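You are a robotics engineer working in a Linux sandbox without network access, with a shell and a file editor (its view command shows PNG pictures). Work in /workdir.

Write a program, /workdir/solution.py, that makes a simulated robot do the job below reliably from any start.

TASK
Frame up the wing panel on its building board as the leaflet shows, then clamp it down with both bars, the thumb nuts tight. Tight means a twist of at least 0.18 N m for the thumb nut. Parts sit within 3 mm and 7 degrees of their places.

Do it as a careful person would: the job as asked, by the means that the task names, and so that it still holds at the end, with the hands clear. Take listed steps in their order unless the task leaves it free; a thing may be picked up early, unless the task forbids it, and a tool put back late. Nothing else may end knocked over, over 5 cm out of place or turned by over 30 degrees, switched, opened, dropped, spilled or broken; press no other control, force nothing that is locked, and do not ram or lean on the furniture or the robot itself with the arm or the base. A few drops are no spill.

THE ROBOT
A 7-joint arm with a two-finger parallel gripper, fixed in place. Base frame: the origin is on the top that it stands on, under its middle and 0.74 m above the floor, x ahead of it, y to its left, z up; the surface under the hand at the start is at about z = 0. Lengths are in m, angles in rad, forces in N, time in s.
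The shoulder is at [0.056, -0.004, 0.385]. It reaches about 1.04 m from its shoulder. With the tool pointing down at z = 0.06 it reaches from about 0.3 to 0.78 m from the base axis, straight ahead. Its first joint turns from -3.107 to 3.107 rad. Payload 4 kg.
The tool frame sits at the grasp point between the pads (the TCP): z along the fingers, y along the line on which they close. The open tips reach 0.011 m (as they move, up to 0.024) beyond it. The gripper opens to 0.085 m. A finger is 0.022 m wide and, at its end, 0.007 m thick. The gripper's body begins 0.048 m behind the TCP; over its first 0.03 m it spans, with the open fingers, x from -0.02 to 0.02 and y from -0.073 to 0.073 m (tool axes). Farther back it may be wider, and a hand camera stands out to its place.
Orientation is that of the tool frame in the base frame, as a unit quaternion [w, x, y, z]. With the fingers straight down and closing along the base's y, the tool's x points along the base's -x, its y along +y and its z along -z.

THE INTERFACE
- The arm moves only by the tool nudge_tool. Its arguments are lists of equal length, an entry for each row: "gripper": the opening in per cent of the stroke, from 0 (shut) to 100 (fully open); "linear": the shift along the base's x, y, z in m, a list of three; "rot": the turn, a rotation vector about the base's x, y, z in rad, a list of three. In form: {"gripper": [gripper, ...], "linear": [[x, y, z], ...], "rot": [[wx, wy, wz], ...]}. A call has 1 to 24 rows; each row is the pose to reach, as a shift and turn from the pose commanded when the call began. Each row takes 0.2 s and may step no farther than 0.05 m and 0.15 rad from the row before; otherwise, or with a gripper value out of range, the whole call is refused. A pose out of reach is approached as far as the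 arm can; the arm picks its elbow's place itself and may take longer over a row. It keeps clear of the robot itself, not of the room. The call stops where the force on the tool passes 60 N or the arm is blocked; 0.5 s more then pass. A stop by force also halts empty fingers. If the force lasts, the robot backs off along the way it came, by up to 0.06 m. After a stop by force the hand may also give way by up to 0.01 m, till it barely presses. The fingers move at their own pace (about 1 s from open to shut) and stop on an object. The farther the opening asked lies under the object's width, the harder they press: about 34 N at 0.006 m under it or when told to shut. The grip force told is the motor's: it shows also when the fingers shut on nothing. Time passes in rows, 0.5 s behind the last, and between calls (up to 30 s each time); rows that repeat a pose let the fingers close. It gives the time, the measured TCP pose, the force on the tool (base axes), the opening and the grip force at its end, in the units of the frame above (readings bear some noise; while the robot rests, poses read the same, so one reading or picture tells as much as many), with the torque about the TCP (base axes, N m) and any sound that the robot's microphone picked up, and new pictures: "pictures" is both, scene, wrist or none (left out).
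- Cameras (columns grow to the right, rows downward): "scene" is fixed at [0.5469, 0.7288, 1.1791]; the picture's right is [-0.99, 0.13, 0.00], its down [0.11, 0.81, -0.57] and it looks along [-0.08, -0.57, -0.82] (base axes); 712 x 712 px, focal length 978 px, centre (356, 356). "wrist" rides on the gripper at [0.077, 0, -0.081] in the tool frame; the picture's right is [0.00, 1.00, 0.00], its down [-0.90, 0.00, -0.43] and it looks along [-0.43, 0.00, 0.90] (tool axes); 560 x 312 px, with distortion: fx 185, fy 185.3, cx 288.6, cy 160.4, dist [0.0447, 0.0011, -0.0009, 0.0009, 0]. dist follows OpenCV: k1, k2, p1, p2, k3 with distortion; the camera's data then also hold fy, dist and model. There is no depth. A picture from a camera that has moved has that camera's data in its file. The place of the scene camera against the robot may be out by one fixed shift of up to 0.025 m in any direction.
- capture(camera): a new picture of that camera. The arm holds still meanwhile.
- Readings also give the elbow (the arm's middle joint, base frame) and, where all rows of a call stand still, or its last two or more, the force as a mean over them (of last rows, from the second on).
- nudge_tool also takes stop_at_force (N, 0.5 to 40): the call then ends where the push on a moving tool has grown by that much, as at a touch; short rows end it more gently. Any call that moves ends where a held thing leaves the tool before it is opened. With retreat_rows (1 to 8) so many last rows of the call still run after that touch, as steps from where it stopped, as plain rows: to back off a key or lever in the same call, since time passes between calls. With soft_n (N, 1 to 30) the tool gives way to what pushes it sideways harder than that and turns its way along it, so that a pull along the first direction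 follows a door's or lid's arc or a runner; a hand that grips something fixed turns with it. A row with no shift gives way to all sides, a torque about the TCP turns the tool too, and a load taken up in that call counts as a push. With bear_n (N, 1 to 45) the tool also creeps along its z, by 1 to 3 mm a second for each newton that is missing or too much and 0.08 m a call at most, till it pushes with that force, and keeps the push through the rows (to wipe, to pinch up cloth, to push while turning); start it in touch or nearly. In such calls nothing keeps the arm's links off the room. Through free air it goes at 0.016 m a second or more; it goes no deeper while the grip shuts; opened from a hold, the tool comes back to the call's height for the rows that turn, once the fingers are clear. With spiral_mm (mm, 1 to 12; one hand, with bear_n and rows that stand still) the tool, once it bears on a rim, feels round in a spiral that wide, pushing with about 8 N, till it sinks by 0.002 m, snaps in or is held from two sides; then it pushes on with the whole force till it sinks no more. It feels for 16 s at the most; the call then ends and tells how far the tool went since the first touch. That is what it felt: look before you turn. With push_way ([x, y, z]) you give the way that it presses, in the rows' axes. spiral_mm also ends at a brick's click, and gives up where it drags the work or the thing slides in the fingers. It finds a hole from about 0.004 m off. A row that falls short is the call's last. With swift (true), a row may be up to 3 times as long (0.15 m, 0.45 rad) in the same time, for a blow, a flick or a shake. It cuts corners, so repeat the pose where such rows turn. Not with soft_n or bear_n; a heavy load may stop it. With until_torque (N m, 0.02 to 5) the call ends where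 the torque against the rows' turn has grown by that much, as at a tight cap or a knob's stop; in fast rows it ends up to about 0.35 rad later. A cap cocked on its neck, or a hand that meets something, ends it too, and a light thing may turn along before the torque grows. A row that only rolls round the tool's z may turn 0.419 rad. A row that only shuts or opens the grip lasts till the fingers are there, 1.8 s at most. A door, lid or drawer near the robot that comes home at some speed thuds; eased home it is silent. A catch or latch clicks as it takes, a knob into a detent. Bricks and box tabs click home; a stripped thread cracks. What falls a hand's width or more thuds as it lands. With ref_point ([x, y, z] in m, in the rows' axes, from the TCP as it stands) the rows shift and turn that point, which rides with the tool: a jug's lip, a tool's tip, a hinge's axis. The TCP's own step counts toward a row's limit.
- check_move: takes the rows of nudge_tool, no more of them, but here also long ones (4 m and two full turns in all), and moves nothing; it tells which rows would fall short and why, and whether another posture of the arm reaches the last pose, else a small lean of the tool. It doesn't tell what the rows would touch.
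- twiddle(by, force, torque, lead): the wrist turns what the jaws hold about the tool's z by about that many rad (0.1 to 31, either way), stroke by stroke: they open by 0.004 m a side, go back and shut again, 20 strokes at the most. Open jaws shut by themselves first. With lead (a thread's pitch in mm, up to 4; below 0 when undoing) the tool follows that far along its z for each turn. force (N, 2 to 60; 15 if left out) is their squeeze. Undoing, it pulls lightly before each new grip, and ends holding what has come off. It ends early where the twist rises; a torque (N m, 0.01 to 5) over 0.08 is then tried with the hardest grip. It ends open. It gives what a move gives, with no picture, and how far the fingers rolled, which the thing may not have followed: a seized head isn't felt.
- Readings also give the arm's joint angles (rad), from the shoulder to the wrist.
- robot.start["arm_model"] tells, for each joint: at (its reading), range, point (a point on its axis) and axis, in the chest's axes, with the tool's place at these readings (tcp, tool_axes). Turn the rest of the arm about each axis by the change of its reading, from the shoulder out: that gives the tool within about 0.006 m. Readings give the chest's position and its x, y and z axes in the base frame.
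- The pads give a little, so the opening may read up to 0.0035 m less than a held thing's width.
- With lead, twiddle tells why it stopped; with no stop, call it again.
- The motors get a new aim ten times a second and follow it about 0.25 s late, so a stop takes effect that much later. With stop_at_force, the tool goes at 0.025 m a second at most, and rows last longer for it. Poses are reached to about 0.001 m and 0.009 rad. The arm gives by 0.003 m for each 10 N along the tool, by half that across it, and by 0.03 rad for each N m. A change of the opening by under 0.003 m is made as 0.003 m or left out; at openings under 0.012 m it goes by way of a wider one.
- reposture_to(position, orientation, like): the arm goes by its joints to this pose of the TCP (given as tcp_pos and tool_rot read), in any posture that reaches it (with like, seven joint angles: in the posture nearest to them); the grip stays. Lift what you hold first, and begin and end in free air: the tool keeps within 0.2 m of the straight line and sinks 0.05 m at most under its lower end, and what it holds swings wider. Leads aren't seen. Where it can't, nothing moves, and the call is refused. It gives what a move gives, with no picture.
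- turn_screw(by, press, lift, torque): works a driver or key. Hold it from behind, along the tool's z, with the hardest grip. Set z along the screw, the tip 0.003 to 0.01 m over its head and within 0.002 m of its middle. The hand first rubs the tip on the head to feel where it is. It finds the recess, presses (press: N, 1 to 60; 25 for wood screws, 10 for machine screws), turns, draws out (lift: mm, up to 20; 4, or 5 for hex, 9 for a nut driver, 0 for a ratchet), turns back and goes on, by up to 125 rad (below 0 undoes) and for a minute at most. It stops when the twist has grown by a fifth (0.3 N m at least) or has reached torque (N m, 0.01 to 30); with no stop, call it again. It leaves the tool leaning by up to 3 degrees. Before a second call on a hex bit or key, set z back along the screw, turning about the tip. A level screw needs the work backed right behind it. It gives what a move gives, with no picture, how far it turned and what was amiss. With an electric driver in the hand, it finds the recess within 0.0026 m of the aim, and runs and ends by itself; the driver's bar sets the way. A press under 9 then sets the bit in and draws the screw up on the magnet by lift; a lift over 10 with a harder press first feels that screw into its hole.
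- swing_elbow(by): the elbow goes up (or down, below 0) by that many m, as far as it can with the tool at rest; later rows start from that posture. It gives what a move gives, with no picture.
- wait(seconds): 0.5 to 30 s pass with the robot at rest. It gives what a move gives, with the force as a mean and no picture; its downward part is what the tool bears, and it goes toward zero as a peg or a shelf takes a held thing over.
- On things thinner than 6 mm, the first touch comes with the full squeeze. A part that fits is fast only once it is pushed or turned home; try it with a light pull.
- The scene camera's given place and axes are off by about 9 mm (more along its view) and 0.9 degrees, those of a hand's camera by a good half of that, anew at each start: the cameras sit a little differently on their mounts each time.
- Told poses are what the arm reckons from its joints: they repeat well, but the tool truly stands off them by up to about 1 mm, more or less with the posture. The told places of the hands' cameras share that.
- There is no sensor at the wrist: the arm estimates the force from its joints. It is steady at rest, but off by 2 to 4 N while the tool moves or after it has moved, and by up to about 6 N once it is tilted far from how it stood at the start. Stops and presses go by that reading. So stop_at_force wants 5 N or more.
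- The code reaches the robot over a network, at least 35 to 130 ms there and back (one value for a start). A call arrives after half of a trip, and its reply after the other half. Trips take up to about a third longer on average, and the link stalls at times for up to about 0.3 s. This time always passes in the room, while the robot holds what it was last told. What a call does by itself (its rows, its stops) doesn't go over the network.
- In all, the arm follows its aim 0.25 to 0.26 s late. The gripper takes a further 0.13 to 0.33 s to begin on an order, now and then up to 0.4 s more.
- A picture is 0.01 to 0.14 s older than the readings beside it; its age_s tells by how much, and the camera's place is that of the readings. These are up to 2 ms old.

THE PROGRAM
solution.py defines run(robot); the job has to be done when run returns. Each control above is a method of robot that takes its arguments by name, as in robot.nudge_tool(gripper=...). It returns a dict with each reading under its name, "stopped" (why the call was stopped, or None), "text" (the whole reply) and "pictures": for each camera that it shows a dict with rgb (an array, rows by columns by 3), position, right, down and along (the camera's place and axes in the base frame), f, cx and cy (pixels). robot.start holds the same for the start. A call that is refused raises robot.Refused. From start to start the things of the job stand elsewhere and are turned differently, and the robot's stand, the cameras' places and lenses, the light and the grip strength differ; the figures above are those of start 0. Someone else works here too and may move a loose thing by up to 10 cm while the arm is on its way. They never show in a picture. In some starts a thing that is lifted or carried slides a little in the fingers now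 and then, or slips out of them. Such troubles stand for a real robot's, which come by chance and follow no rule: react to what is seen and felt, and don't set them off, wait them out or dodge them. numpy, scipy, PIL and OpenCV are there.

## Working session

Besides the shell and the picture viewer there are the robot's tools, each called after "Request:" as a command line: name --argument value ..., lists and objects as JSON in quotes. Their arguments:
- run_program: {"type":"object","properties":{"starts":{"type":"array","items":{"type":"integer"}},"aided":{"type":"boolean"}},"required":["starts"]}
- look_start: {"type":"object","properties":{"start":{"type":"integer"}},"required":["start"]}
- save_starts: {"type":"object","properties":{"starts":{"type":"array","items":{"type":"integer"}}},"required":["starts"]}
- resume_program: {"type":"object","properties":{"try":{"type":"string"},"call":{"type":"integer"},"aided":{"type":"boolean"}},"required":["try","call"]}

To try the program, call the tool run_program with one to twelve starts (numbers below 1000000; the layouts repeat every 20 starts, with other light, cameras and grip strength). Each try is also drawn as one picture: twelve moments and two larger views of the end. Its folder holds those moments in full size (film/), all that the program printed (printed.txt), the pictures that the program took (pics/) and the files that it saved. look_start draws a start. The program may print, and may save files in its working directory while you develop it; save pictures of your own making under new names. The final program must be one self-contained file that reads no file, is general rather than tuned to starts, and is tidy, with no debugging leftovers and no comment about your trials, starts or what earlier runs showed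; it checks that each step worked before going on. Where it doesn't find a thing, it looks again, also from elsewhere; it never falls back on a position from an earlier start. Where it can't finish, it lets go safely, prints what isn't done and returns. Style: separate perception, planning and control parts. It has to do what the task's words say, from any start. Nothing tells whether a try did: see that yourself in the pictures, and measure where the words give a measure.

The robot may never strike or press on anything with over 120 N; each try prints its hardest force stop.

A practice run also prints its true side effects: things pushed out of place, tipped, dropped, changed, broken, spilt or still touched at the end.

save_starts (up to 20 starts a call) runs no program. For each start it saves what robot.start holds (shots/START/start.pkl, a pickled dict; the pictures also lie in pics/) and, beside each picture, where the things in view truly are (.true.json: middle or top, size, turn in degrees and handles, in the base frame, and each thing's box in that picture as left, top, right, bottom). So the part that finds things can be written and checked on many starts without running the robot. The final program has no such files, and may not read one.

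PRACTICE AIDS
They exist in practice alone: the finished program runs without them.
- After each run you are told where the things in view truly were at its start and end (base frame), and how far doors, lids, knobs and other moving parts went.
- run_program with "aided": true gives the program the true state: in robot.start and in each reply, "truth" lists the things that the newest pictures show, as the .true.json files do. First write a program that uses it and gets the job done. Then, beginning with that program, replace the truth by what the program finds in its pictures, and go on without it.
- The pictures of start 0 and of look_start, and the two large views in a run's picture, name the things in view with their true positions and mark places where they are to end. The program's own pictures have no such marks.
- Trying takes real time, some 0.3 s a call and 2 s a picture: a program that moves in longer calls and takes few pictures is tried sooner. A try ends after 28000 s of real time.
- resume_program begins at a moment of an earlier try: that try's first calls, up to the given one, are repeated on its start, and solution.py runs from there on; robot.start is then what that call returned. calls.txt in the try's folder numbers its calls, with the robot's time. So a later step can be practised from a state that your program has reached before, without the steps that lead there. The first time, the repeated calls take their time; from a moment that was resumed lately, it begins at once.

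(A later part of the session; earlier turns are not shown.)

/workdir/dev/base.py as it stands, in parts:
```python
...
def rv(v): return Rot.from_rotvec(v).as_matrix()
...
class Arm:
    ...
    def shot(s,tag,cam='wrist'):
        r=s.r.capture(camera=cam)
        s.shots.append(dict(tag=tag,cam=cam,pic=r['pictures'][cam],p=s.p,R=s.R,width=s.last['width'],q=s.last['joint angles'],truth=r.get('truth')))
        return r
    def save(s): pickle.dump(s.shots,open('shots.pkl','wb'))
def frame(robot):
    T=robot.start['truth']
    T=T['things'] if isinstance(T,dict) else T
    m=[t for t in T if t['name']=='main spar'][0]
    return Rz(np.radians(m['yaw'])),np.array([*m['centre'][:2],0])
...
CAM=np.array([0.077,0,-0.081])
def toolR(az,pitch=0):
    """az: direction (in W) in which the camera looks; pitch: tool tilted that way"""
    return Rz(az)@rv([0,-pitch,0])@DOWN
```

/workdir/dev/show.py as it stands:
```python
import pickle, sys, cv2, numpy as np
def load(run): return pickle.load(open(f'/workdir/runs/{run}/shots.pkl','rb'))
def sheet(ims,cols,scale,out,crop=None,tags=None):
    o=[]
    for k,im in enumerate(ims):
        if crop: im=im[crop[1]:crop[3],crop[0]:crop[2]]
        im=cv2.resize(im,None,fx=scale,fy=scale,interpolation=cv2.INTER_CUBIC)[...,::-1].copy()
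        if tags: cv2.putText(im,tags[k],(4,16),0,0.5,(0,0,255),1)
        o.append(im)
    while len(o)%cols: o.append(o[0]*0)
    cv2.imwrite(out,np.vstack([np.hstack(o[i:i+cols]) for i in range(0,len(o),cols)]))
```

```bash
cd /workdir; cat runs/005_start6/printed.txt
```

```text
[0. 0. 0. 0. 0. 0.] [ 0.  -0.1 -0.1  0.   0.   0. ] [0.935, 1.21, 1.398, 2.005, -1.3, 1.274, -2.93] [-1.0, 2.1, 0.8] 4.8
[0. 0. 0. 0. 0. 0.] [ 0.  -0.1  0.   0.   0.   0. ] [0.935, 1.21, 1.398, 2.005, -1.3, 1.274, -2.93] [-0.9, 2.1, 0.8] 5.7
axis 0
[0.3 0.  0.  0.  0.  0. ] [ 0.  -0.1  0.   0.   0.   0. ] [0.935, 1.21, 1.398, 2.005, -1.3, 1.274, -2.93] [-1.0, 2.1, 0.7] 6.5
[0.6 0.  0.  0.  0.  0. ] [ 1.2 -0.7  0.1  0.   0.   0. ] [0.934, 1.21, 1.398, 2.002, -1.299, 1.274, -2.93] [-0.9, 2.1, 0.1] 7.4
[0.9 0.  0.  0.  0.  0. ] [ 1.1 -0.7  0.   0.   0.   0. ] [0.934, 1.21, 1.398, 2.002, -1.299, 1.274, -2.93] [-0.8, 2.0, 0.2] 8.3
[1.2 0.  0.  0.  0.  0. ] [ 1.1 -0.7  0.1  0.   0.   0. ] [0.934, 1.21, 1.398, 2.002, -1.299, 1.274, -2.93] [-0.8, 2.1, 0.1] 9.2
[1.5 0.  0.  0.  0.  0. ] [2.5 0.1 0.  0.  0.  0. ] [0.934, 1.21, 1.396, 1.997, -1.299, 1.276, -2.936] [-0.6, 0.5, 0.3] 10.0
[1.8 0.  0.  0.  0.  0. ] [ 2.1 -0.2  0.1  0.   0.   0. ] [0.934, 1.21, 1.396, 1.998, -1.299, 1.276, -2.934] [-0.9, 0.5, 0.0] 10.9
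[1.5 0.  0.  0.  0.  0. ] [ 2.1 -0.2  0.1  0.   0.   0. ] [0.934, 1.21, 1.396, 1.998, -1.299, 1.276, -2.934] [-1.1, 0.6, 0.1] 11.8
[1.2 0.  0.  0.  0.  0. ] [ 2.1 -0.2  0.1  0.   0.   0. ] [0.934, 1.21, 1.396, 1.998, -1.299, 1.276, -2.934] [-1.1, 0.7, 0.0] 12.6
[0.9 0.  0.  0.  0.  0. ] [ 1.1 -0.1  0.2  0.   0.   1.8] [0.935, 1.21, 1.396, 2.002, -1.299, 1.274, -2.932] [-0.1, 0.7, -0.6] 13.4
[0.6 0.  0.  0.  0.  0. ] [ 1.3 -0.3  0.1  0.   0.   0. ] [0.934, 1.21, 1.396, 2.002, -1.299, 1.274, -2.932] [-0.3, 0.5, -0.4] 14.3
[0.3 0.  0.  0.  0.  0. ] [ 0.3  0.2 -0.2  0.   0.   1.8] [0.937, 1.21, 1.396, 2.004, -1.299, 1.274, -2.932] [-0.1, 1.0, -0.1] 15.2
[-0.  0.  0.  0.  0.  0.] [ 0.3  0.2 -0.2  0.   0.   0. ] [0.935, 1.208, 1.396, 2.004, -1.299, 1.274, -2.932] [-0.2, 1.0, -0.1] 16.0
[-0.3  0.   0.   0.   0.   0. ] [ 0.3  0.2 -0.2  0.   0.   0. ] [0.935, 1.208, 1.396, 2.004, -1.299, 1.274, -2.932] [-0.1, 1.0, 0.0] 16.9
[-0.6  0.   0.   0.   0.   0. ] [ 0.1 -1.  -0.3  0.   0.   0. ] [0.934, 1.208, 1.396, 2.005, -1.299, 1.272, -2.929] [-0.4, 2.2, -0.5] 17.7
[-0.3  0.   0.   0.   0.   0. ] [ 0.2 -0.8 -0.2  0.   0.   0. ] [0.934, 1.208, 1.396, 2.005, -1.299, 1.272, -2.929] [-0.5, 2.2, -0.3] 18.6
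[-0.  0.  0.  0.  0.  0.] [ 0.1 -0.9 -0.3  0.   0.   0. ] [0.934, 1.208, 1.396, 2.005, -1.299, 1.272, -2.929] [-0.4, 2.2, -0.3] 19.4
axis 1
[-0.   0.3  0.   0.   0.   0. ] [0.3 0.2 0.  0.  0.  1.8] [0.935, 1.208, 1.396, 2.004, -1.299, 1.272, -2.932] [-0.7, 1.7, -1.1] 20.2
[-0.   0.6  0.   0.   0.   0. ] [0.3 0.1 0.  0.  0.  0. ] [0.935, 1.208, 1.396, 2.004, -1.299, 1.272, -2.932] [-0.6, 1.7, -1.1] 21.1
[-0.   0.9  0.   0.   0.   0. ] [0.3 0.1 0.  0.  0.  0. ] [0.935, 1.208, 1.396, 2.004, -1.299, 1.272, -2.932] [-0.5, 1.6, -1.2] 21.9
[-0.   1.2  0.   0.   0.   0. ] [ 0.6  1.2 -0.1  0.   0.   0. ] [0.937, 1.208, 1.396, 2.002, -1.299, 1.272, -2.936] [-1.1, 0.4, -0.6] 22.8
[-0.   1.5  0.   0.   0.   0. ] [ 0.5  1.1 -0.1  0.   0.   0. ] [0.937, 1.21, 1.396, 2.002, -1.299, 1.272, -2.936] [-1.2, 0.4, -0.6] 23.6
[-0.   1.8  0.   0.   0.   0. ] [ 0.5  1.1 -0.1  0.   0.   0. ] [0.937, 1.208, 1.396, 2.002, -1.299, 1.272, -2.936] [-1.2, 0.3, -0.7] 24.5
[-0.   1.5  0.   0.   0.   0. ] [ 0.6  1.1 -0.1  0.   0.   0. ] [0.937, 1.208, 1.396, 2.002, -1.299, 1.272, -2.936] [-1.2, 0.3, -0.6] 25.3
[-0.   1.2  0.   0.   0.   0. ] [ 0.6  1.1 -0.1  0.   0.   0. ] [0.937, 1.208, 1.396, 2.002, -1.299, 1.272, -2.936] [-1.1, 0.3, -0.6] 26.2
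[-0.   0.9  0.   0.   0.   0. ] [ 0.6  1.1 -0.1  0.   0.   0. ] [0.937, 1.208, 1.396, 2.002, -1.299, 1.272, -2.936] [-1.0, 0.3, -0.5] 27.0
[-0.   0.6  0.   0.   0.   0. ] [ 0.4  0.1 -0.2  0.   0.   0. ] [0.935, 1.208, 1.396, 2.005, -1.299, 1.272, -2.932] [-2.2, 0.2, 0.5] 27.9
[-0.   0.3  0.   0.   0.   0. ] [ 0.4  0.2 -0.2  0.   0.   0. ] [0.935, 1.208, 1.396, 2.004, -1.299, 1.272, -2.932] [-2.1, 0.2, 0.6] 28.8
[-0. -0.  0.  0.  0.  0.] [ 0.4  0.2 -0.2  0.   0.   0. ] [0.935, 1.208, 1.396, 2.004, -1.299, 1.272, -2.932] [-2.2, 0.2, 0.6] 29.6
[-0.  -0.3  0.   0.   0.   0. ] [-0.1 -1.  -0.2  0.   0.   0. ] [0.934, 1.208, 1.396, 2.007, -1.299, 1.272, -2.929] [-1.6, 0.1, 0.6] 30.4
[-0.  -0.6  0.   0.   0.   0. ] [-0.1 -0.8 -0.1  0.   0.   0. ] [0.934, 1.208, 1.396, 2.005, -1.299, 1.272, -2.929] [-1.6, 0.0, 0.8] 31.3
[-0.  -0.3  0.   0.   0.   0. ] [-0.1 -0.8 -0.2  0.   0.   0. ] [0.934, 1.208, 1.396, 2.005, -1.299, 1.272, -2.929] [-1.6, 0.0, 0.6] 32.2
[-0. -0.  0.  0.  0.  0.] [-0.1 -0.8 -0.2  0.   0.   0. ] [0.934, 1.208, 1.396, 2.005, -1.299, 1.272, -2.929] [-1.5, 0.0, 0.7] 33.0
axis 2
[-0.  -0.   0.3  0.   0.   0. ] [0.3 0.3 0.9 0.  0.  0. ] [0.937, 1.206, 1.398, 2.004, -1.297, 1.272, -2.934] [-1.3, 1.1, -0.9] 34.1
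[-0.  -0.   0.6  0.   0.   0. ] [0.3 0.2 0.8 0.  0.  0. ] [0.937, 1.206, 1.398, 2.004, -1.297, 1.272, -2.932] [-1.2, 1.2, -1.0] 35.0
[-0.  -0.   0.9  0.   0.   0. ] [0.3 0.2 0.8 0.  0.  0. ] [0.937, 1.206, 1.398, 2.004, -1.297, 1.272, -2.932] [-1.2, 1.1, -1.0] 35.8
[-0.  -0.   1.2  0.   0.   0. ] [0.3 0.2 0.8 0.  0.  0. ] [0.937, 1.206, 1.398, 2.004, -1.297, 1.272, -2.932] [-1.3, 1.2, -0.9] 36.6
[-0.  -0.   1.5  0.   0.   0. ] [0.4 0.1 1.8 0.  0.  0. ] [0.937, 1.204, 1.4, 2.004, -1.293, 1.274, -2.934] [-2.0, 2.0, -1.1] 37.5
[-0.  -0.   1.8  0.   0.   0. ] [0.4 0.1 1.7 0.  0.  0. ] [0.937, 1.204, 1.398, 2.004, -1.293, 1.274, -2.934] [-2.1, 2.0, -1.1] 38.4
[-0.  -0.   1.5  0.   0.   0. ] [0.3 0.1 1.7 0.  0.  0. ] [0.937, 1.204, 1.398, 2.004, -1.293, 1.274, -2.934] [-2.1, 2.1, -1.0] 39.2
[-0.  -0.   1.2  0.   0.   0. ] [0.4 0.1 1.7 0.  0.  0. ] [0.937, 1.204, 1.398, 2.004, -1.293, 1.274, -2.934] [-2.1, 2.0, -1.0] 40.1
[-0.  -0.   0.9  0.   0.   0. ] [0.1 0.3 0.7 0.  0.  0. ] [0.935, 1.206, 1.396, 2.004, -1.297, 1.272, -2.934] [-1.5, 1.6, -0.9] 40.9
[-0.  -0.   0.6  0.   0.   0. ] [0.2 0.3 0.8 0.  0.  0. ] [0.937, 1.206, 1.396, 2.004, -1.297, 1.272, -2.934] [-1.4, 1.6, -0.9] 41.8
[-0.  -0.   0.3  0.   0.   0. ] [0.2 0.3 0.8 0.  0.  0. ] [0.937, 1.206, 1.396, 2.004, -1.297, 1.272, -2.934] [-1.4, 1.7, -0.9] 42.6
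[-0. -0. -0.  0.  0.  0.] [0.2 0.3 0.8 0.  0.  0. ] [0.937, 1.206, 1.396, 2.004, -1.297, 1.272, -2.934] [-1.5, 1.6, -0.9] 43.5
[-0.  -0.  -0.3  0.   0.   0. ] [ 0.3  0.3 -0.5  0.   0.   0. ] [0.935, 1.208, 1.395, 2.005, -1.299, 1.271, -2.932] [-1.7, 2.1, 0.4] 44.3
[-0.  -0.  -0.6  0.   0.   0. ] [ 0.3  0.3 -0.5  0.   0.   0. ] [0.935, 1.208, 1.395, 2.004, -1.299, 1.271, -2.932] [-1.8, 2.1, 0.3] 45.2
[-0.  -0.  -0.3  0.   0.   0. ] [ 0.3  0.3 -0.5  0.   0.   0. ] [0.935, 1.208, 1.395, 2.004, -1.299, 1.271, -2.932] [-1.7, 2.1, 0.5] 46.0
[-0. -0. -0.  0.  0.  0.] [ 0.3  0.3 -0.5  0.   0.   0. ] [0.935, 1.208, 1.395, 2.004, -1.299, 1.271, -2.932] [-1.7, 2.0, 0.4] 46.9
axis 5
[-0. -0. -0.  0.  0.  2.] [ 0.3  0.3 -0.5  0.   0.   0. ] [0.935, 1.208, 1.395, 2.005, -1.299, 1.271, -2.932] [-1.6, 2.1, 0.4] 47.7
[-0. -0. -0.  0.  0.  4.] [ 0.3  0.3 -0.4  0.   0.   0. ] [0.935, 1.208, 1.395, 2.005, -1.299, 1.271, -2.932] [-1.6, 2.2, 0.4] 48.6
[-0. -0. -0.  0.  0.  6.] [ 0.3  0.3 -0.5  0.   0.   0. ] [0.935, 1.208, 1.395, 2.004, -1.299, 1.271, -2.932] [-1.7, 2.2, 0.4] 49.5
[-0. -0. -0.  0.  0.  8.] [ 0.3  0.3 -0.6  0.  -0.  10.8] [0.935, 1.206, 1.393, 2.005, -1.299, 1.271, -2.923] [-0.6, 1.8, 0.3] 50.3
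[-0. -0. -0.  0.  0. 10.] [ 0.3  0.4 -0.5  0.  -0.   8.9] [0.935, 1.206, 1.395, 2.005, -1.299, 1.271, -2.923] [-0.5, 1.8, 0.3] 51.2
[-0. -0. -0.  0.  0. 12.] [ 0.3  0.3 -0.5  0.  -0.   8.9] [0.935, 1.206, 1.395, 2.005, -1.299, 1.271, -2.923] [-0.5, 1.7, 0.4] 52.0
[-0. -0. -0.  0.  0. 10.] [ 0.3  0.3 -0.5  0.  -0.   8.9] [0.935, 1.206, 1.395, 2.005, -1.299, 1.271, -2.923] [-0.5, 1.8, 0.3] 52.9
[-0. -0. -0.  0.  0.  8.] [ 0.3  0.3 -0.5  0.  -0.   8.9] [0.935, 1.206, 1.395, 2.005, -1.299, 1.271, -2.923] [-0.6, 1.8, 0.3] 53.7
[-0. -0. -0.  0.  0.  6.] [ 0.3  0.3 -0.5  0.  -0.   8.9] [0.935, 1.206, 1.395, 2.005, -1.299, 1.271, -2.923] [-0.6, 1.8, 0.3] 54.6
[-0. -0. -0.  0.  0.  4.] [ 0.3  0.3 -0.5  0.   0.   0. ] [0.935, 1.208, 1.395, 2.005, -1.299, 1.271, -2.932] [-0.3, 1.1, 1.3] 55.4
[-0. -0. -0.  0.  0.  2.] [ 0.3  0.3 -0.5  0.   0.   0. ] [0.935, 1.208, 1.395, 2.005, -1.299, 1.271, -2.932] [-0.3, 1.1, 1.4] 56.3
[-0. -0. -0.  0.  0.  0.] [ 0.3  0.4 -0.5  0.   0.   0. ] [0.935, 1.208, 1.395, 2.005, -1.299, 1.271, -2.932] [-0.4, 1.2, 1.3] 57.2
[-0. -0. -0.  0.  0. -2.] [ 0.3  0.3 -0.5  0.   0.   0. ] [0.935, 1.208, 1.395, 2.005, -1.299, 1.271, -2.932] [-0.3, 1.2, 1.3] 58.1
[-0. -0. -0.  0.  0. -4.] [ 0.4  0.4 -0.5 -0.   0.  -8.9] [0.935, 1.208, 1.395, 2.005, -1.299, 1.271, -2.941] [0.4, 1.4, 1.0] 58.9
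[-0. -0. -0.  0.  0. -2.] [ 0.4 -0.2 -0.5 -1.9  0.8 -8.9] [0.937, 1.215, 1.403, 2.004, -1.304, 1.281, -2.937] [-0.5, 0.2, -0.1] 59.8
[-0. -0. -0.  0.  0.  0.] [ 0.4 -0.1 -0.4  0.   0.   0. ] [0.935, 1.213, 1.401, 2.004, -1.302, 1.279, -2.929] [-0.7, 0.6, 0.3] 60.7
big
[20. -0. -0.  0.  0.  0.] [19.9  0.3 -0.7 -1.1  2.6  0. ] [0.909, 1.223, 1.391, 1.936, -1.293, 1.292, -2.972] [-0.9, -0.6, -1.8] 61.5
[20. -0. -0.  0.  0.  0.] [19.9  0.3 -0.4  0.   0.   0. ] [0.909, 1.222, 1.391, 1.937, -1.295, 1.29, -2.971] [-1.3, -0.8, -1.7] 62.8
[ 0. -0. -0.  0.  0.  0.] [ 0.  -0.3  0.   1.8 -0.8 -0. ] [0.935, 1.204, 1.395, 2.007, -1.299, 1.269, -2.929] [0.3, 0.0, -0.4] 63.6
[ 0. -0. -0.  0.  0.  0.] [ 0.1 -0.2 -0.1  0.   0.   0. ] [0.935, 1.206, 1.395, 2.005, -1.297, 1.271, -2.932] [0.7, -0.1, -0.4] 64.9
[ 0. 20. -0.  0.  0.  0.] [ 0.5 19.7  0.2 -2.6 -1.1  1.9] [0.983, 1.216, 1.403, 1.991, -1.3, 1.283, -2.986] [-0.5, -0.9, 0.0] 65.8
[ 0. 20. -0.  0.  0.  0.] [ 0.3 19.4  0.2  0.   0.   0. ] [0.979, 1.215, 1.401, 1.993, -1.3, 1.283, -2.985] [-0.6, -1.0, 0.1] 67.0
[ 0.  0. -0.  0.  0.  0.] [ 0.1  0.2 -0.1  0.8  1.8  0. ] [0.935, 1.208, 1.396, 2.005, -1.3, 1.274, -2.93] [-0.7, 1.7, 1.1] 67.9
[ 0.  0. -0.  0.  0.  0.] [-0.1 -0.3 -0.1  0.   0.   0. ] [0.935, 1.21, 1.398, 2.005, -1.299, 1.274, -2.93] [-0.8, 1.6, 0.8] 69.1
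[ 0.  0. 20.  0.  0.  0.] [ 0.1  0.5 20.7 -2.6 -1.1  1.9] [0.949, 1.18, 1.442, 1.997, -1.255, 1.304, -2.948] [-1.0, -0.8, -0.9] 70.0
[ 0.  0. 20.  0.  0.  0.] [-0.3 -0.5 19.9  0.   0.   0. ] [0.948, 1.18, 1.44, 1.998, -1.255, 1.304, -2.946] [-1.5, 0.0, -1.1] 71.3
[0. 0. 0. 0. 0. 0.] [-0.4 -0.7 -0.3 -1.8  0.8  0. ] [0.935, 1.213, 1.4, 2.005, -1.3, 1.278, -2.93] [-1.2, 2.3, 0.5] 72.1
[0. 0. 0. 0. 0. 0.] [-0.1 -0.4  0.2  0.   0.   0. ] [0.935, 1.211, 1.401, 2.005, -1.3, 1.278, -2.929] [-1.3, 2.2, 0.6] 73.4
[  0.   0.   0.   0.   0. 100.] [ 0.   0.1 -0.3  0.2 -0.1 96.2] [0.934, 1.201, 1.389, 2.005, -1.295, 1.264, -2.836] [-2.8, -0.6, 1.6] 74.2
[  0.   0.   0.   0.   0. 100.] [ 0.1  0.2 -0.1  0.2 -0.1 96.2] [0.934, 1.203, 1.389, 2.005, -1.295, 1.264, -2.838] [-2.8, -0.6, 1.7] 75.5
[0. 0. 0. 0. 0. 0.] [0.1 0.3 0.  0.  0.  0. ] [0.935, 1.206, 1.395, 2.005, -1.299, 1.271, -2.93] [-2.0, 0.4, 0.7] 76.4
[0. 0. 0. 0. 0. 0.] [ 0.1  0.3 -0.1  0.   0.   1.8] [0.935, 1.206, 1.395, 2.005, -1.299, 1.271, -2.929] [-2.0, 0.4, 0.6] 77.6
time_s: 77.6
tcp_pos: [0.4659, 0.0634, 0.1197]
tool_rot: [-0.002, 0.382, 0.924, 0.0]
force: [-2.0, 0.4, 0.6]
mean force: [-2.03, 0.48, 0.58]
torque: [-0.11, -0.47, -0.03]
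width: 0.0851
grasp_force: 0.0
joint angles: [0.935, 1.206, 1.395, 2.005, -1.299, 1.271, -2.929]
elbow: [0.3031, 0.3122, 0.5289]
joints allow a turn about the tool's z of: [0.175, -6.283]
chest position: [-0.0001, 0.0, 0.385]
chest axes: [[1.0, 0.0, 0.0], [0.0, 1.0, 0.0], [0.0, 0.0, 1.0]]
```

```bash
cd /workdir && cat >> dev/base.py <<'E'
class Kin:
    def __init__(s,start):
        m=start['arm_model']; s.q0=np.array(m['at']); s.pt=np.array(m['point']); s.ax=np.array(m['axis']); s.ax/=np.linalg.norm(s.ax,axis=1)[:,None]
        U,_,V=np.linalg.svd(np.array(m['tool_axes']).T); s.R0=U@V; s.p0=np.array(m['tcp']); s.c=np.array(start['chest position']); s.rng=np.array(m['range'])
    def fk(s,q):
        R=np.eye(3);t=s.c.copy();A=[];P=[]
        for i in range(7):
            A.append(R@s.ax[i]);P.append(R@s.pt[i]+t)
            r=rv(s.ax[i]*(q[i]-s.q0[i])); t=t+R@(s.pt[i]-r@s.pt[i]); R=R@r
        p=R@s.p0+t;A=np.array(A)
        return p,R@s.R0,np.vstack([np.cross(A,p-np.array(P)).T,A.T])
    def ik(s,p,R):
        best=None
        for q3 in (0,0.5,-0.5,1,-1):
          for q7 in (0,2,-2):
            q=np.array([np.arctan2(p[1],p[0]-0.06),0.8,q3,1.8,0,0.6,q7])
            for it in range(60):
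                pp,RR,J=s.fk(q); e=np.r_[p-pp,Rot.from_matrix(R@RR.T).as_rotvec()]; J=J.copy(); J[:,2]=0
                d=J.T@np.linalg.solve(J@J.T+1e-4*np.eye(6),e); q=np.clip(q+d*min(1,0.4/(abs(d).max()+1e-9)),s.rng[:,0]+0.03,s.rng[:,1]-0.03)
                if np.abs(e).max()<1e-4: return q
        return None
def quat(R):
    x,y,z,w=Rot.from_matrix(R).as_quat(); return [w,x,y,z]
E
cat > dev/e4.py <<'E'
def run(robot):
    RW,tW=frame(robot); a=Arm(robot); K=Kin(robot.start); D=np.radians
    def go(p,R,**k): return a.go(RW@np.array(p)+tW,RW@R,**k)
    def rep(p,R):
        p=RW@np.array(p)+tW;R=RW@R;q=K.ik(p,R)
        if q is None: print('no ik'); return False
        try: a.last=robot.reposture_to(position=p.tolist(),orientation=quat(R),like=q.tolist())
        except robot.Refused as e: print('refused',e); return False
        print('like',q,'got',a.last['joint angles'],a.last['time_s']); return True
    def cam(c,R,tag,scene=False,direct=False):
        p=np.array(c)-R@CAM
        if not direct:
            a.go(np.r_[a.p[:2],0.17])
            if not rep(np.r_[p[:2],0.17],R): return
        go(p,R,hold=2,step=0.03); r=a.shot(tag); print(tag,RW.T@(a.p-tW)-p,a.last['joint angles'])
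        if scene: a.shot(tag,'scene')
    S=-np.pi/2
    cam([0,-0.1,0.2],toolR(S),'S0',True)
    cam([-0.1,-0.1,0.16],toolR(S),'S1',True,True)
    cam([0.1,-0.1,0.16],toolR(S),'S2',False,True)
    cam([-0.075,-0.172,0.065],toolR(np.pi,D(45)),'comb0',True)
    cam([-0.09,-0.195,0.06],toolR(np.pi,D(45)),'comb0b',False,True)
    cam([-0.09,-0.13,0.06],toolR(np.pi,D(45)),'comb0c',False,True)
    cam([-0.185,-0.143,0.065],toolR(np.pi,D(45)),'rib')
    cam([-0.205,-0.16,0.06],toolR(np.pi,D(45)),'ribb',False,True)
    cam([-0.205,-0.12,0.06],toolR(np.pi,D(45)),'ribc',False,True)
    cam([-0.16,0.01,0.06],toolR(np.pi,D(45)),'bars',False)
    cam([0.25,0.01,0.065],toolR(np.pi,D(45)),'ends',False)
    cam([0.225,0.01,0.06],toolR(np.pi,D(45)),'endsb',False,True)
    cam([0.05,-0.172,0.065],toolR(0,D(45)),'comb1',True)
    cam([0.13,-0.172,0.065],toolR(0,D(45)),'stops',False)
    cam([-0.23,0.01,0.06],toolR(0,D(45)),'rootends',False)
    cam([0.17,-0.05,0.07],toolR(np.pi/2,D(35)),'spartip',True)
    cam([0.17,-0.035,0.065],toolR(np.pi/2,D(35)),'spartipb',False,True)
    cam([0.0,-0.035,0.065],toolR(np.pi/2,D(35)),'sparmid',False,True)
    cam([-0.17,-0.035,0.065],toolR(np.pi/2,D(35)),'sparroot',False,True)
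    cam([-0.125,-0.16,0.085],toolR(np.pi/2,D(45)),'stud',False)
    cam([0.17,-0.2,0.07],toolR(np.pi/2,D(40)),'stopside',False)
    a.go(np.r_[a.p[:2],0.17])
    a.save()
E
cat dev/base.py dev/e4.py > solution.py
```

```text
(no output)
```

Request:
run_program --starts '[6]' --aided true

```text
start 6: the program ran to its end; ended at 88 s after 64 calls; force stops 0; side effects: none; picture: runs/006_start6/film.png
truly, at the start (base frame, m): leading edge strip middle [0.567, -0.015, 0.017], turned -135.0 degrees; main spar middle [0.572, -0.043, 0.02], turned -135.0 degrees; rear spar middle [0.588, -0.059, 0.018], turned -135.0 degrees; top stringer middle [0.614, -0.063, 0.016], turned -135.0 degrees; trailing edge strip middle [0.636, -0.084, 0.016], turned -135.0 degrees; root rib middle [0.698, 0.285, 0.018], turned -135.0 degrees; root rib middle [0.66, 0.247, 0.018], turned -135.0 degrees; wing rib middle [0.717, 0.304, 0.018], turned -135.0 degrees; wing rib middle [0.679, 0.266, 0.018], turned -135.0 degrees; wing rib middle [0.641, 0.228, 0.018], turned -135.0 degrees; wing rib middle [0.296, -0.117, 0.018], turned -135.0 degrees; wing rib middle [0.277, -0.137, 0.018], turned -135.0 degrees; wing rib middle [0.258, -0.156, 0.018], turned -135.0 degrees; wing rib middle [0.239, -0.175, 0.018], turned -135.0 degrees; wing rib middle [0.219, -0.194, 0.018], turned -135.0 degrees; wing tip block middle [0.382, -0.229, 0.017], turned -135.0 degrees
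truly, at the end (base frame, m): leading edge strip middle [0.567, -0.015, 0.017], turned -135.0 degrees; main spar middle [0.572, -0.043, 0.02], turned -135.0 degrees; rear spar middle [0.588, -0.059, 0.018], turned -135.0 degrees; top stringer middle [0.614, -0.063, 0.016], turned -135.0 degrees; trailing edge strip middle [0.636, -0.084, 0.016], turned -135.0 degrees; root rib middle [0.698, 0.285, 0.018], turned -135.0 degrees; root rib middle [0.66, 0.247, 0.018], turned -135.0 degrees; wing rib middle [0.717, 0.304, 0.018], turned -135.0 degrees; wing rib middle [0.679, 0.266, 0.018], turned -135.0 degrees; wing rib middle [0.641, 0.228, 0.018], turned -135.0 degrees; wing rib middle [0.296, -0.117, 0.018], turned -135.0 degrees; wing tip block middle [0.382, -0.229, 0.017], turned -135.0 degrees; clamp bar middle [0.772, 0.197, 0.016], turned -45.0 degrees; clamp bar middle [0.802, 0.169, 0.016], turned -47.0 degrees; thumb nut middle [0.289, -0.342, 0.007], turned -53.0 degrees; wing leaflet middle [0.733, -0.141, 0.143], turned -133.0 degrees
0.222, 0.675, 0.023, 2.032, -0.038, 0.436, -0.956]
S1 [-0.0007 -0.0002  0.0008] [0.356, 0.86, 0.051, 1.738, -0.068, 0.539, -1.052]
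S2 [ 0.0006 -0.0006 -0.0003] [0.031, 0.723, 0.0, 2.302, 0.003, 0.115, -0.815]
like [ 0.149   0.7539  0.      2.1186 -2.2794  0.5866 -0.2896] got [0.157, 0.75, 0.01, 2.115, -2.262, 0.585, -0.312] 21.5
comb0 [-0.0002 -0.0003  0.0002] [0.225, 1.049, 0.103, 2.077, -2.454, 0.829, -0.112]
comb0b [ 0.0001  0.0007 -0.0001] [0.291, 1.063, 0.096, 2.072, -2.531, 0.827, -0.101]
comb0c [0.001  0.0002 0.0002] [0.143, 1.065, 0.073, 1.95, -2.334, 0.73, -0.192]
like [ 0.2366  0.8611  0.      1.7464 -1.9784  0.4136 -0.7221] got [0.239, 0.86, 0.0, 1.747, -1.977, 0.41, -0.728] 30.1
rib [0.     0.     0.0006] [0.314, 1.094, 0.119, 1.709, -2.264, 0.586, -0.476]
ribb [-0.0001  0.0003 -0.0001] [0.356, 1.115, 0.11, 1.669, -2.292, 0.559, -0.485]
ribc [ 0.      0.0006 -0.0003] [0.269, 1.133, 0.08, 1.593, -2.154, 0.527, -0.562]
like [-0.0247  0.9695  0.      1.4432 -1.3643  0.5508 -1.1729] got [-0.019, 0.972, 0.014, 1.443, -1.382, 0.565, -1.159] 38.8
bars [-0.0002 -0.0002  0.0005] [-0.07, 1.187, -0.086, 1.398, -1.595, 0.475, -0.841]
like [-0.8514  0.7797  0.      2.0143 -1.1873  0.8647 -0.4631] got [-0.841, 0.778, 0.016, 2.018, -1.197, 0.874, -0.457] 45.1
ends [-0.0002 -0.0004 -0.0007] [-0.874, 1.056, -0.033, 1.969, -1.374, 0.773, -0.175]
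endsb [ 0.     -0.0001  0.0006] [-0.833, 1.068, -0.061, 1.962, -1.421, 0.742, -0.169]
like [0.2665 0.8234 0.     1.8616 0.386  1.1983 0.237 ] got [0.264, 0.822, -0.003, 1.864, 0.389, 1.196, 0.232] 55.3
comb1 [0.0001 0.0003 0.0001] [0.276, 1.07, 0.016, 1.822, 0.415, 1.0, 0.157]
like [0.1618 0.7597 0.     2.0917 0.5019 1.0317 0.1959] got [0.162, 0.759, -0.007, 2.094, 0.508, 1.031, 0.183] 60.2
stops [ 0.0001  0.0003 -0.0005] [0.18, 1.049, 0.031, 2.042, 0.562, 0.815, 0.08]
no ik
like [-0.2549  0.6154  0.      2.2822  2.3423  0.4167  0.3067] got [-0.251, 0.613, 0.009, 2.281, 2.346, 0.408, 0.302] 70.7
spartip [ 0.0003 -0.0004 -0.0005] [-0.361, 1.005, -0.136, 2.251, 2.585, 0.761, 0.066]
spartipb [-0.0002  0.0008  0.0007] [-0.37, 1.014, -0.122, 2.206, 2.59, 0.73, 0.091]
sparmid [-0.0012 -0.0011 -0.0006] [0.079, 1.035, 0.014, 1.861, 1.951, 0.475, 0.387]
sparroot [ 0.0011  0.0005 -0.0003] [0.19, 1.189, -0.136, 1.302, 1.204, 0.688, 1.145]
like [0.5153 0.8539 0.     1.7655 1.3001 0.7856 0.7472] got [0.515, 0.853, 0.0, 1.765, 1.295, 0.784, 0.754] 83.6
stud [0.0004 0.0008 0.    ] [0.557, 1.047, 0.061, 1.74, 1.436, 0.714, 0.518]
no ik
```

```bash
cd /workdir; python3 -c "
import sys; sys.path.insert(0,'dev')
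from show import *
S=load('006_start6')
print([(i,s['tag'],s['cam']) for i,s in enumerate(S)])
seen={}
for s in S:
    for t in s['truth']:
        if 'rib' not in t['name'] : seen[(t['name'],tuple(t['centre']))]=t
for t in list(seen.values()): print(t)
W={s['tag']:s for s in S if s['cam']=='wrist'}
for n,I in zip('abc',[('comb0b','comb0c'),('rib','ribb'),('spartipb','sparmid')]):
    sheet([W[i]['pic']['rgb'] for i in I],1,2.7,f'v/{n}.png',tags=I,crop=(0,0,560,230))
"
```

```text
[(0, 'S0', 'wrist'), (1, 'S0', 'scene'), (2, 'S1', 'wrist'), (3, 'S1', 'scene'), (4, 'S2', 'wrist'), (5, 'comb0', 'wrist'), (6, 'comb0', 'scene'), (7, 'comb0b', 'wrist'), (8, 'comb0c', 'wrist'), (9, 'rib', 'wrist'), (10, 'ribb', 'wrist'), (11, 'ribc', 'wrist'), (12, 'bars', 'wrist'), (13, 'ends', 'wrist'), (14, 'endsb', 'wrist'), (15, 'comb1', 'wrist'), (16, 'comb1', 'scene'), (17, 'stops', 'wrist'), (18, 'spartip', 'wrist'), (19, 'spartip', 'scene'), (20, 'spartipb', 'wrist'), (21, 'sparmid', 'wrist'), (22, 'sparroot', 'wrist'), (23, 'stud', 'wrist')]
{'name': 'leading edge strip', 'centre': [0.567, -0.015, 0.017], 'size': [0.354, 0.006, 0.01], 'yaw': -135.0, 'tilt': 0, 'foot_top_z': [0.012, 0.023]}
{'name': 'main spar', 'centre': [0.572, -0.043, 0.02], 'size': [0.386, 0.003, 0.016], 'yaw': -135.0, 'tilt': 0, 'foot_top_z': [0.012, 0.028]}
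{'name': 'rear spar', 'centre': [0.588, -0.059, 0.018], 'size': [0.386, 0.003, 0.011], 'yaw': -135.0, 'tilt': 0, 'foot_top_z': [0.012, 0.023]}
{'name': 'top stringer', 'centre': [0.614, -0.063, 0.016], 'size': [0.354, 0.005, 0.007], 'yaw': -135.0, 'tilt': 0, 'foot_top_z': [0.012, 0.019]}
{'name': 'trailing edge strip', 'centre': [0.636, -0.084, 0.016], 'size': [0.354, 0.022, 0.007], 'yaw': -135.0, 'tilt': 0, 'foot_top_z': [0.012, 0.019]}
{'name': 'wing tip block', 'centre': [0.382, -0.229, 0.017], 'size': [0.037, 0.112, 0.01], 'yaw': -135.0, 'tilt': 0, 'foot_top_z': [0.012, 0.022]}
{'name': 'clamp bar', 'centre': [0.772, 0.197, 0.016], 'size': [0.014, 0.172, 0.008], 'yaw': -45.0, 'tilt': 0, 'foot_top_z': [0.012, 0.02]}
```

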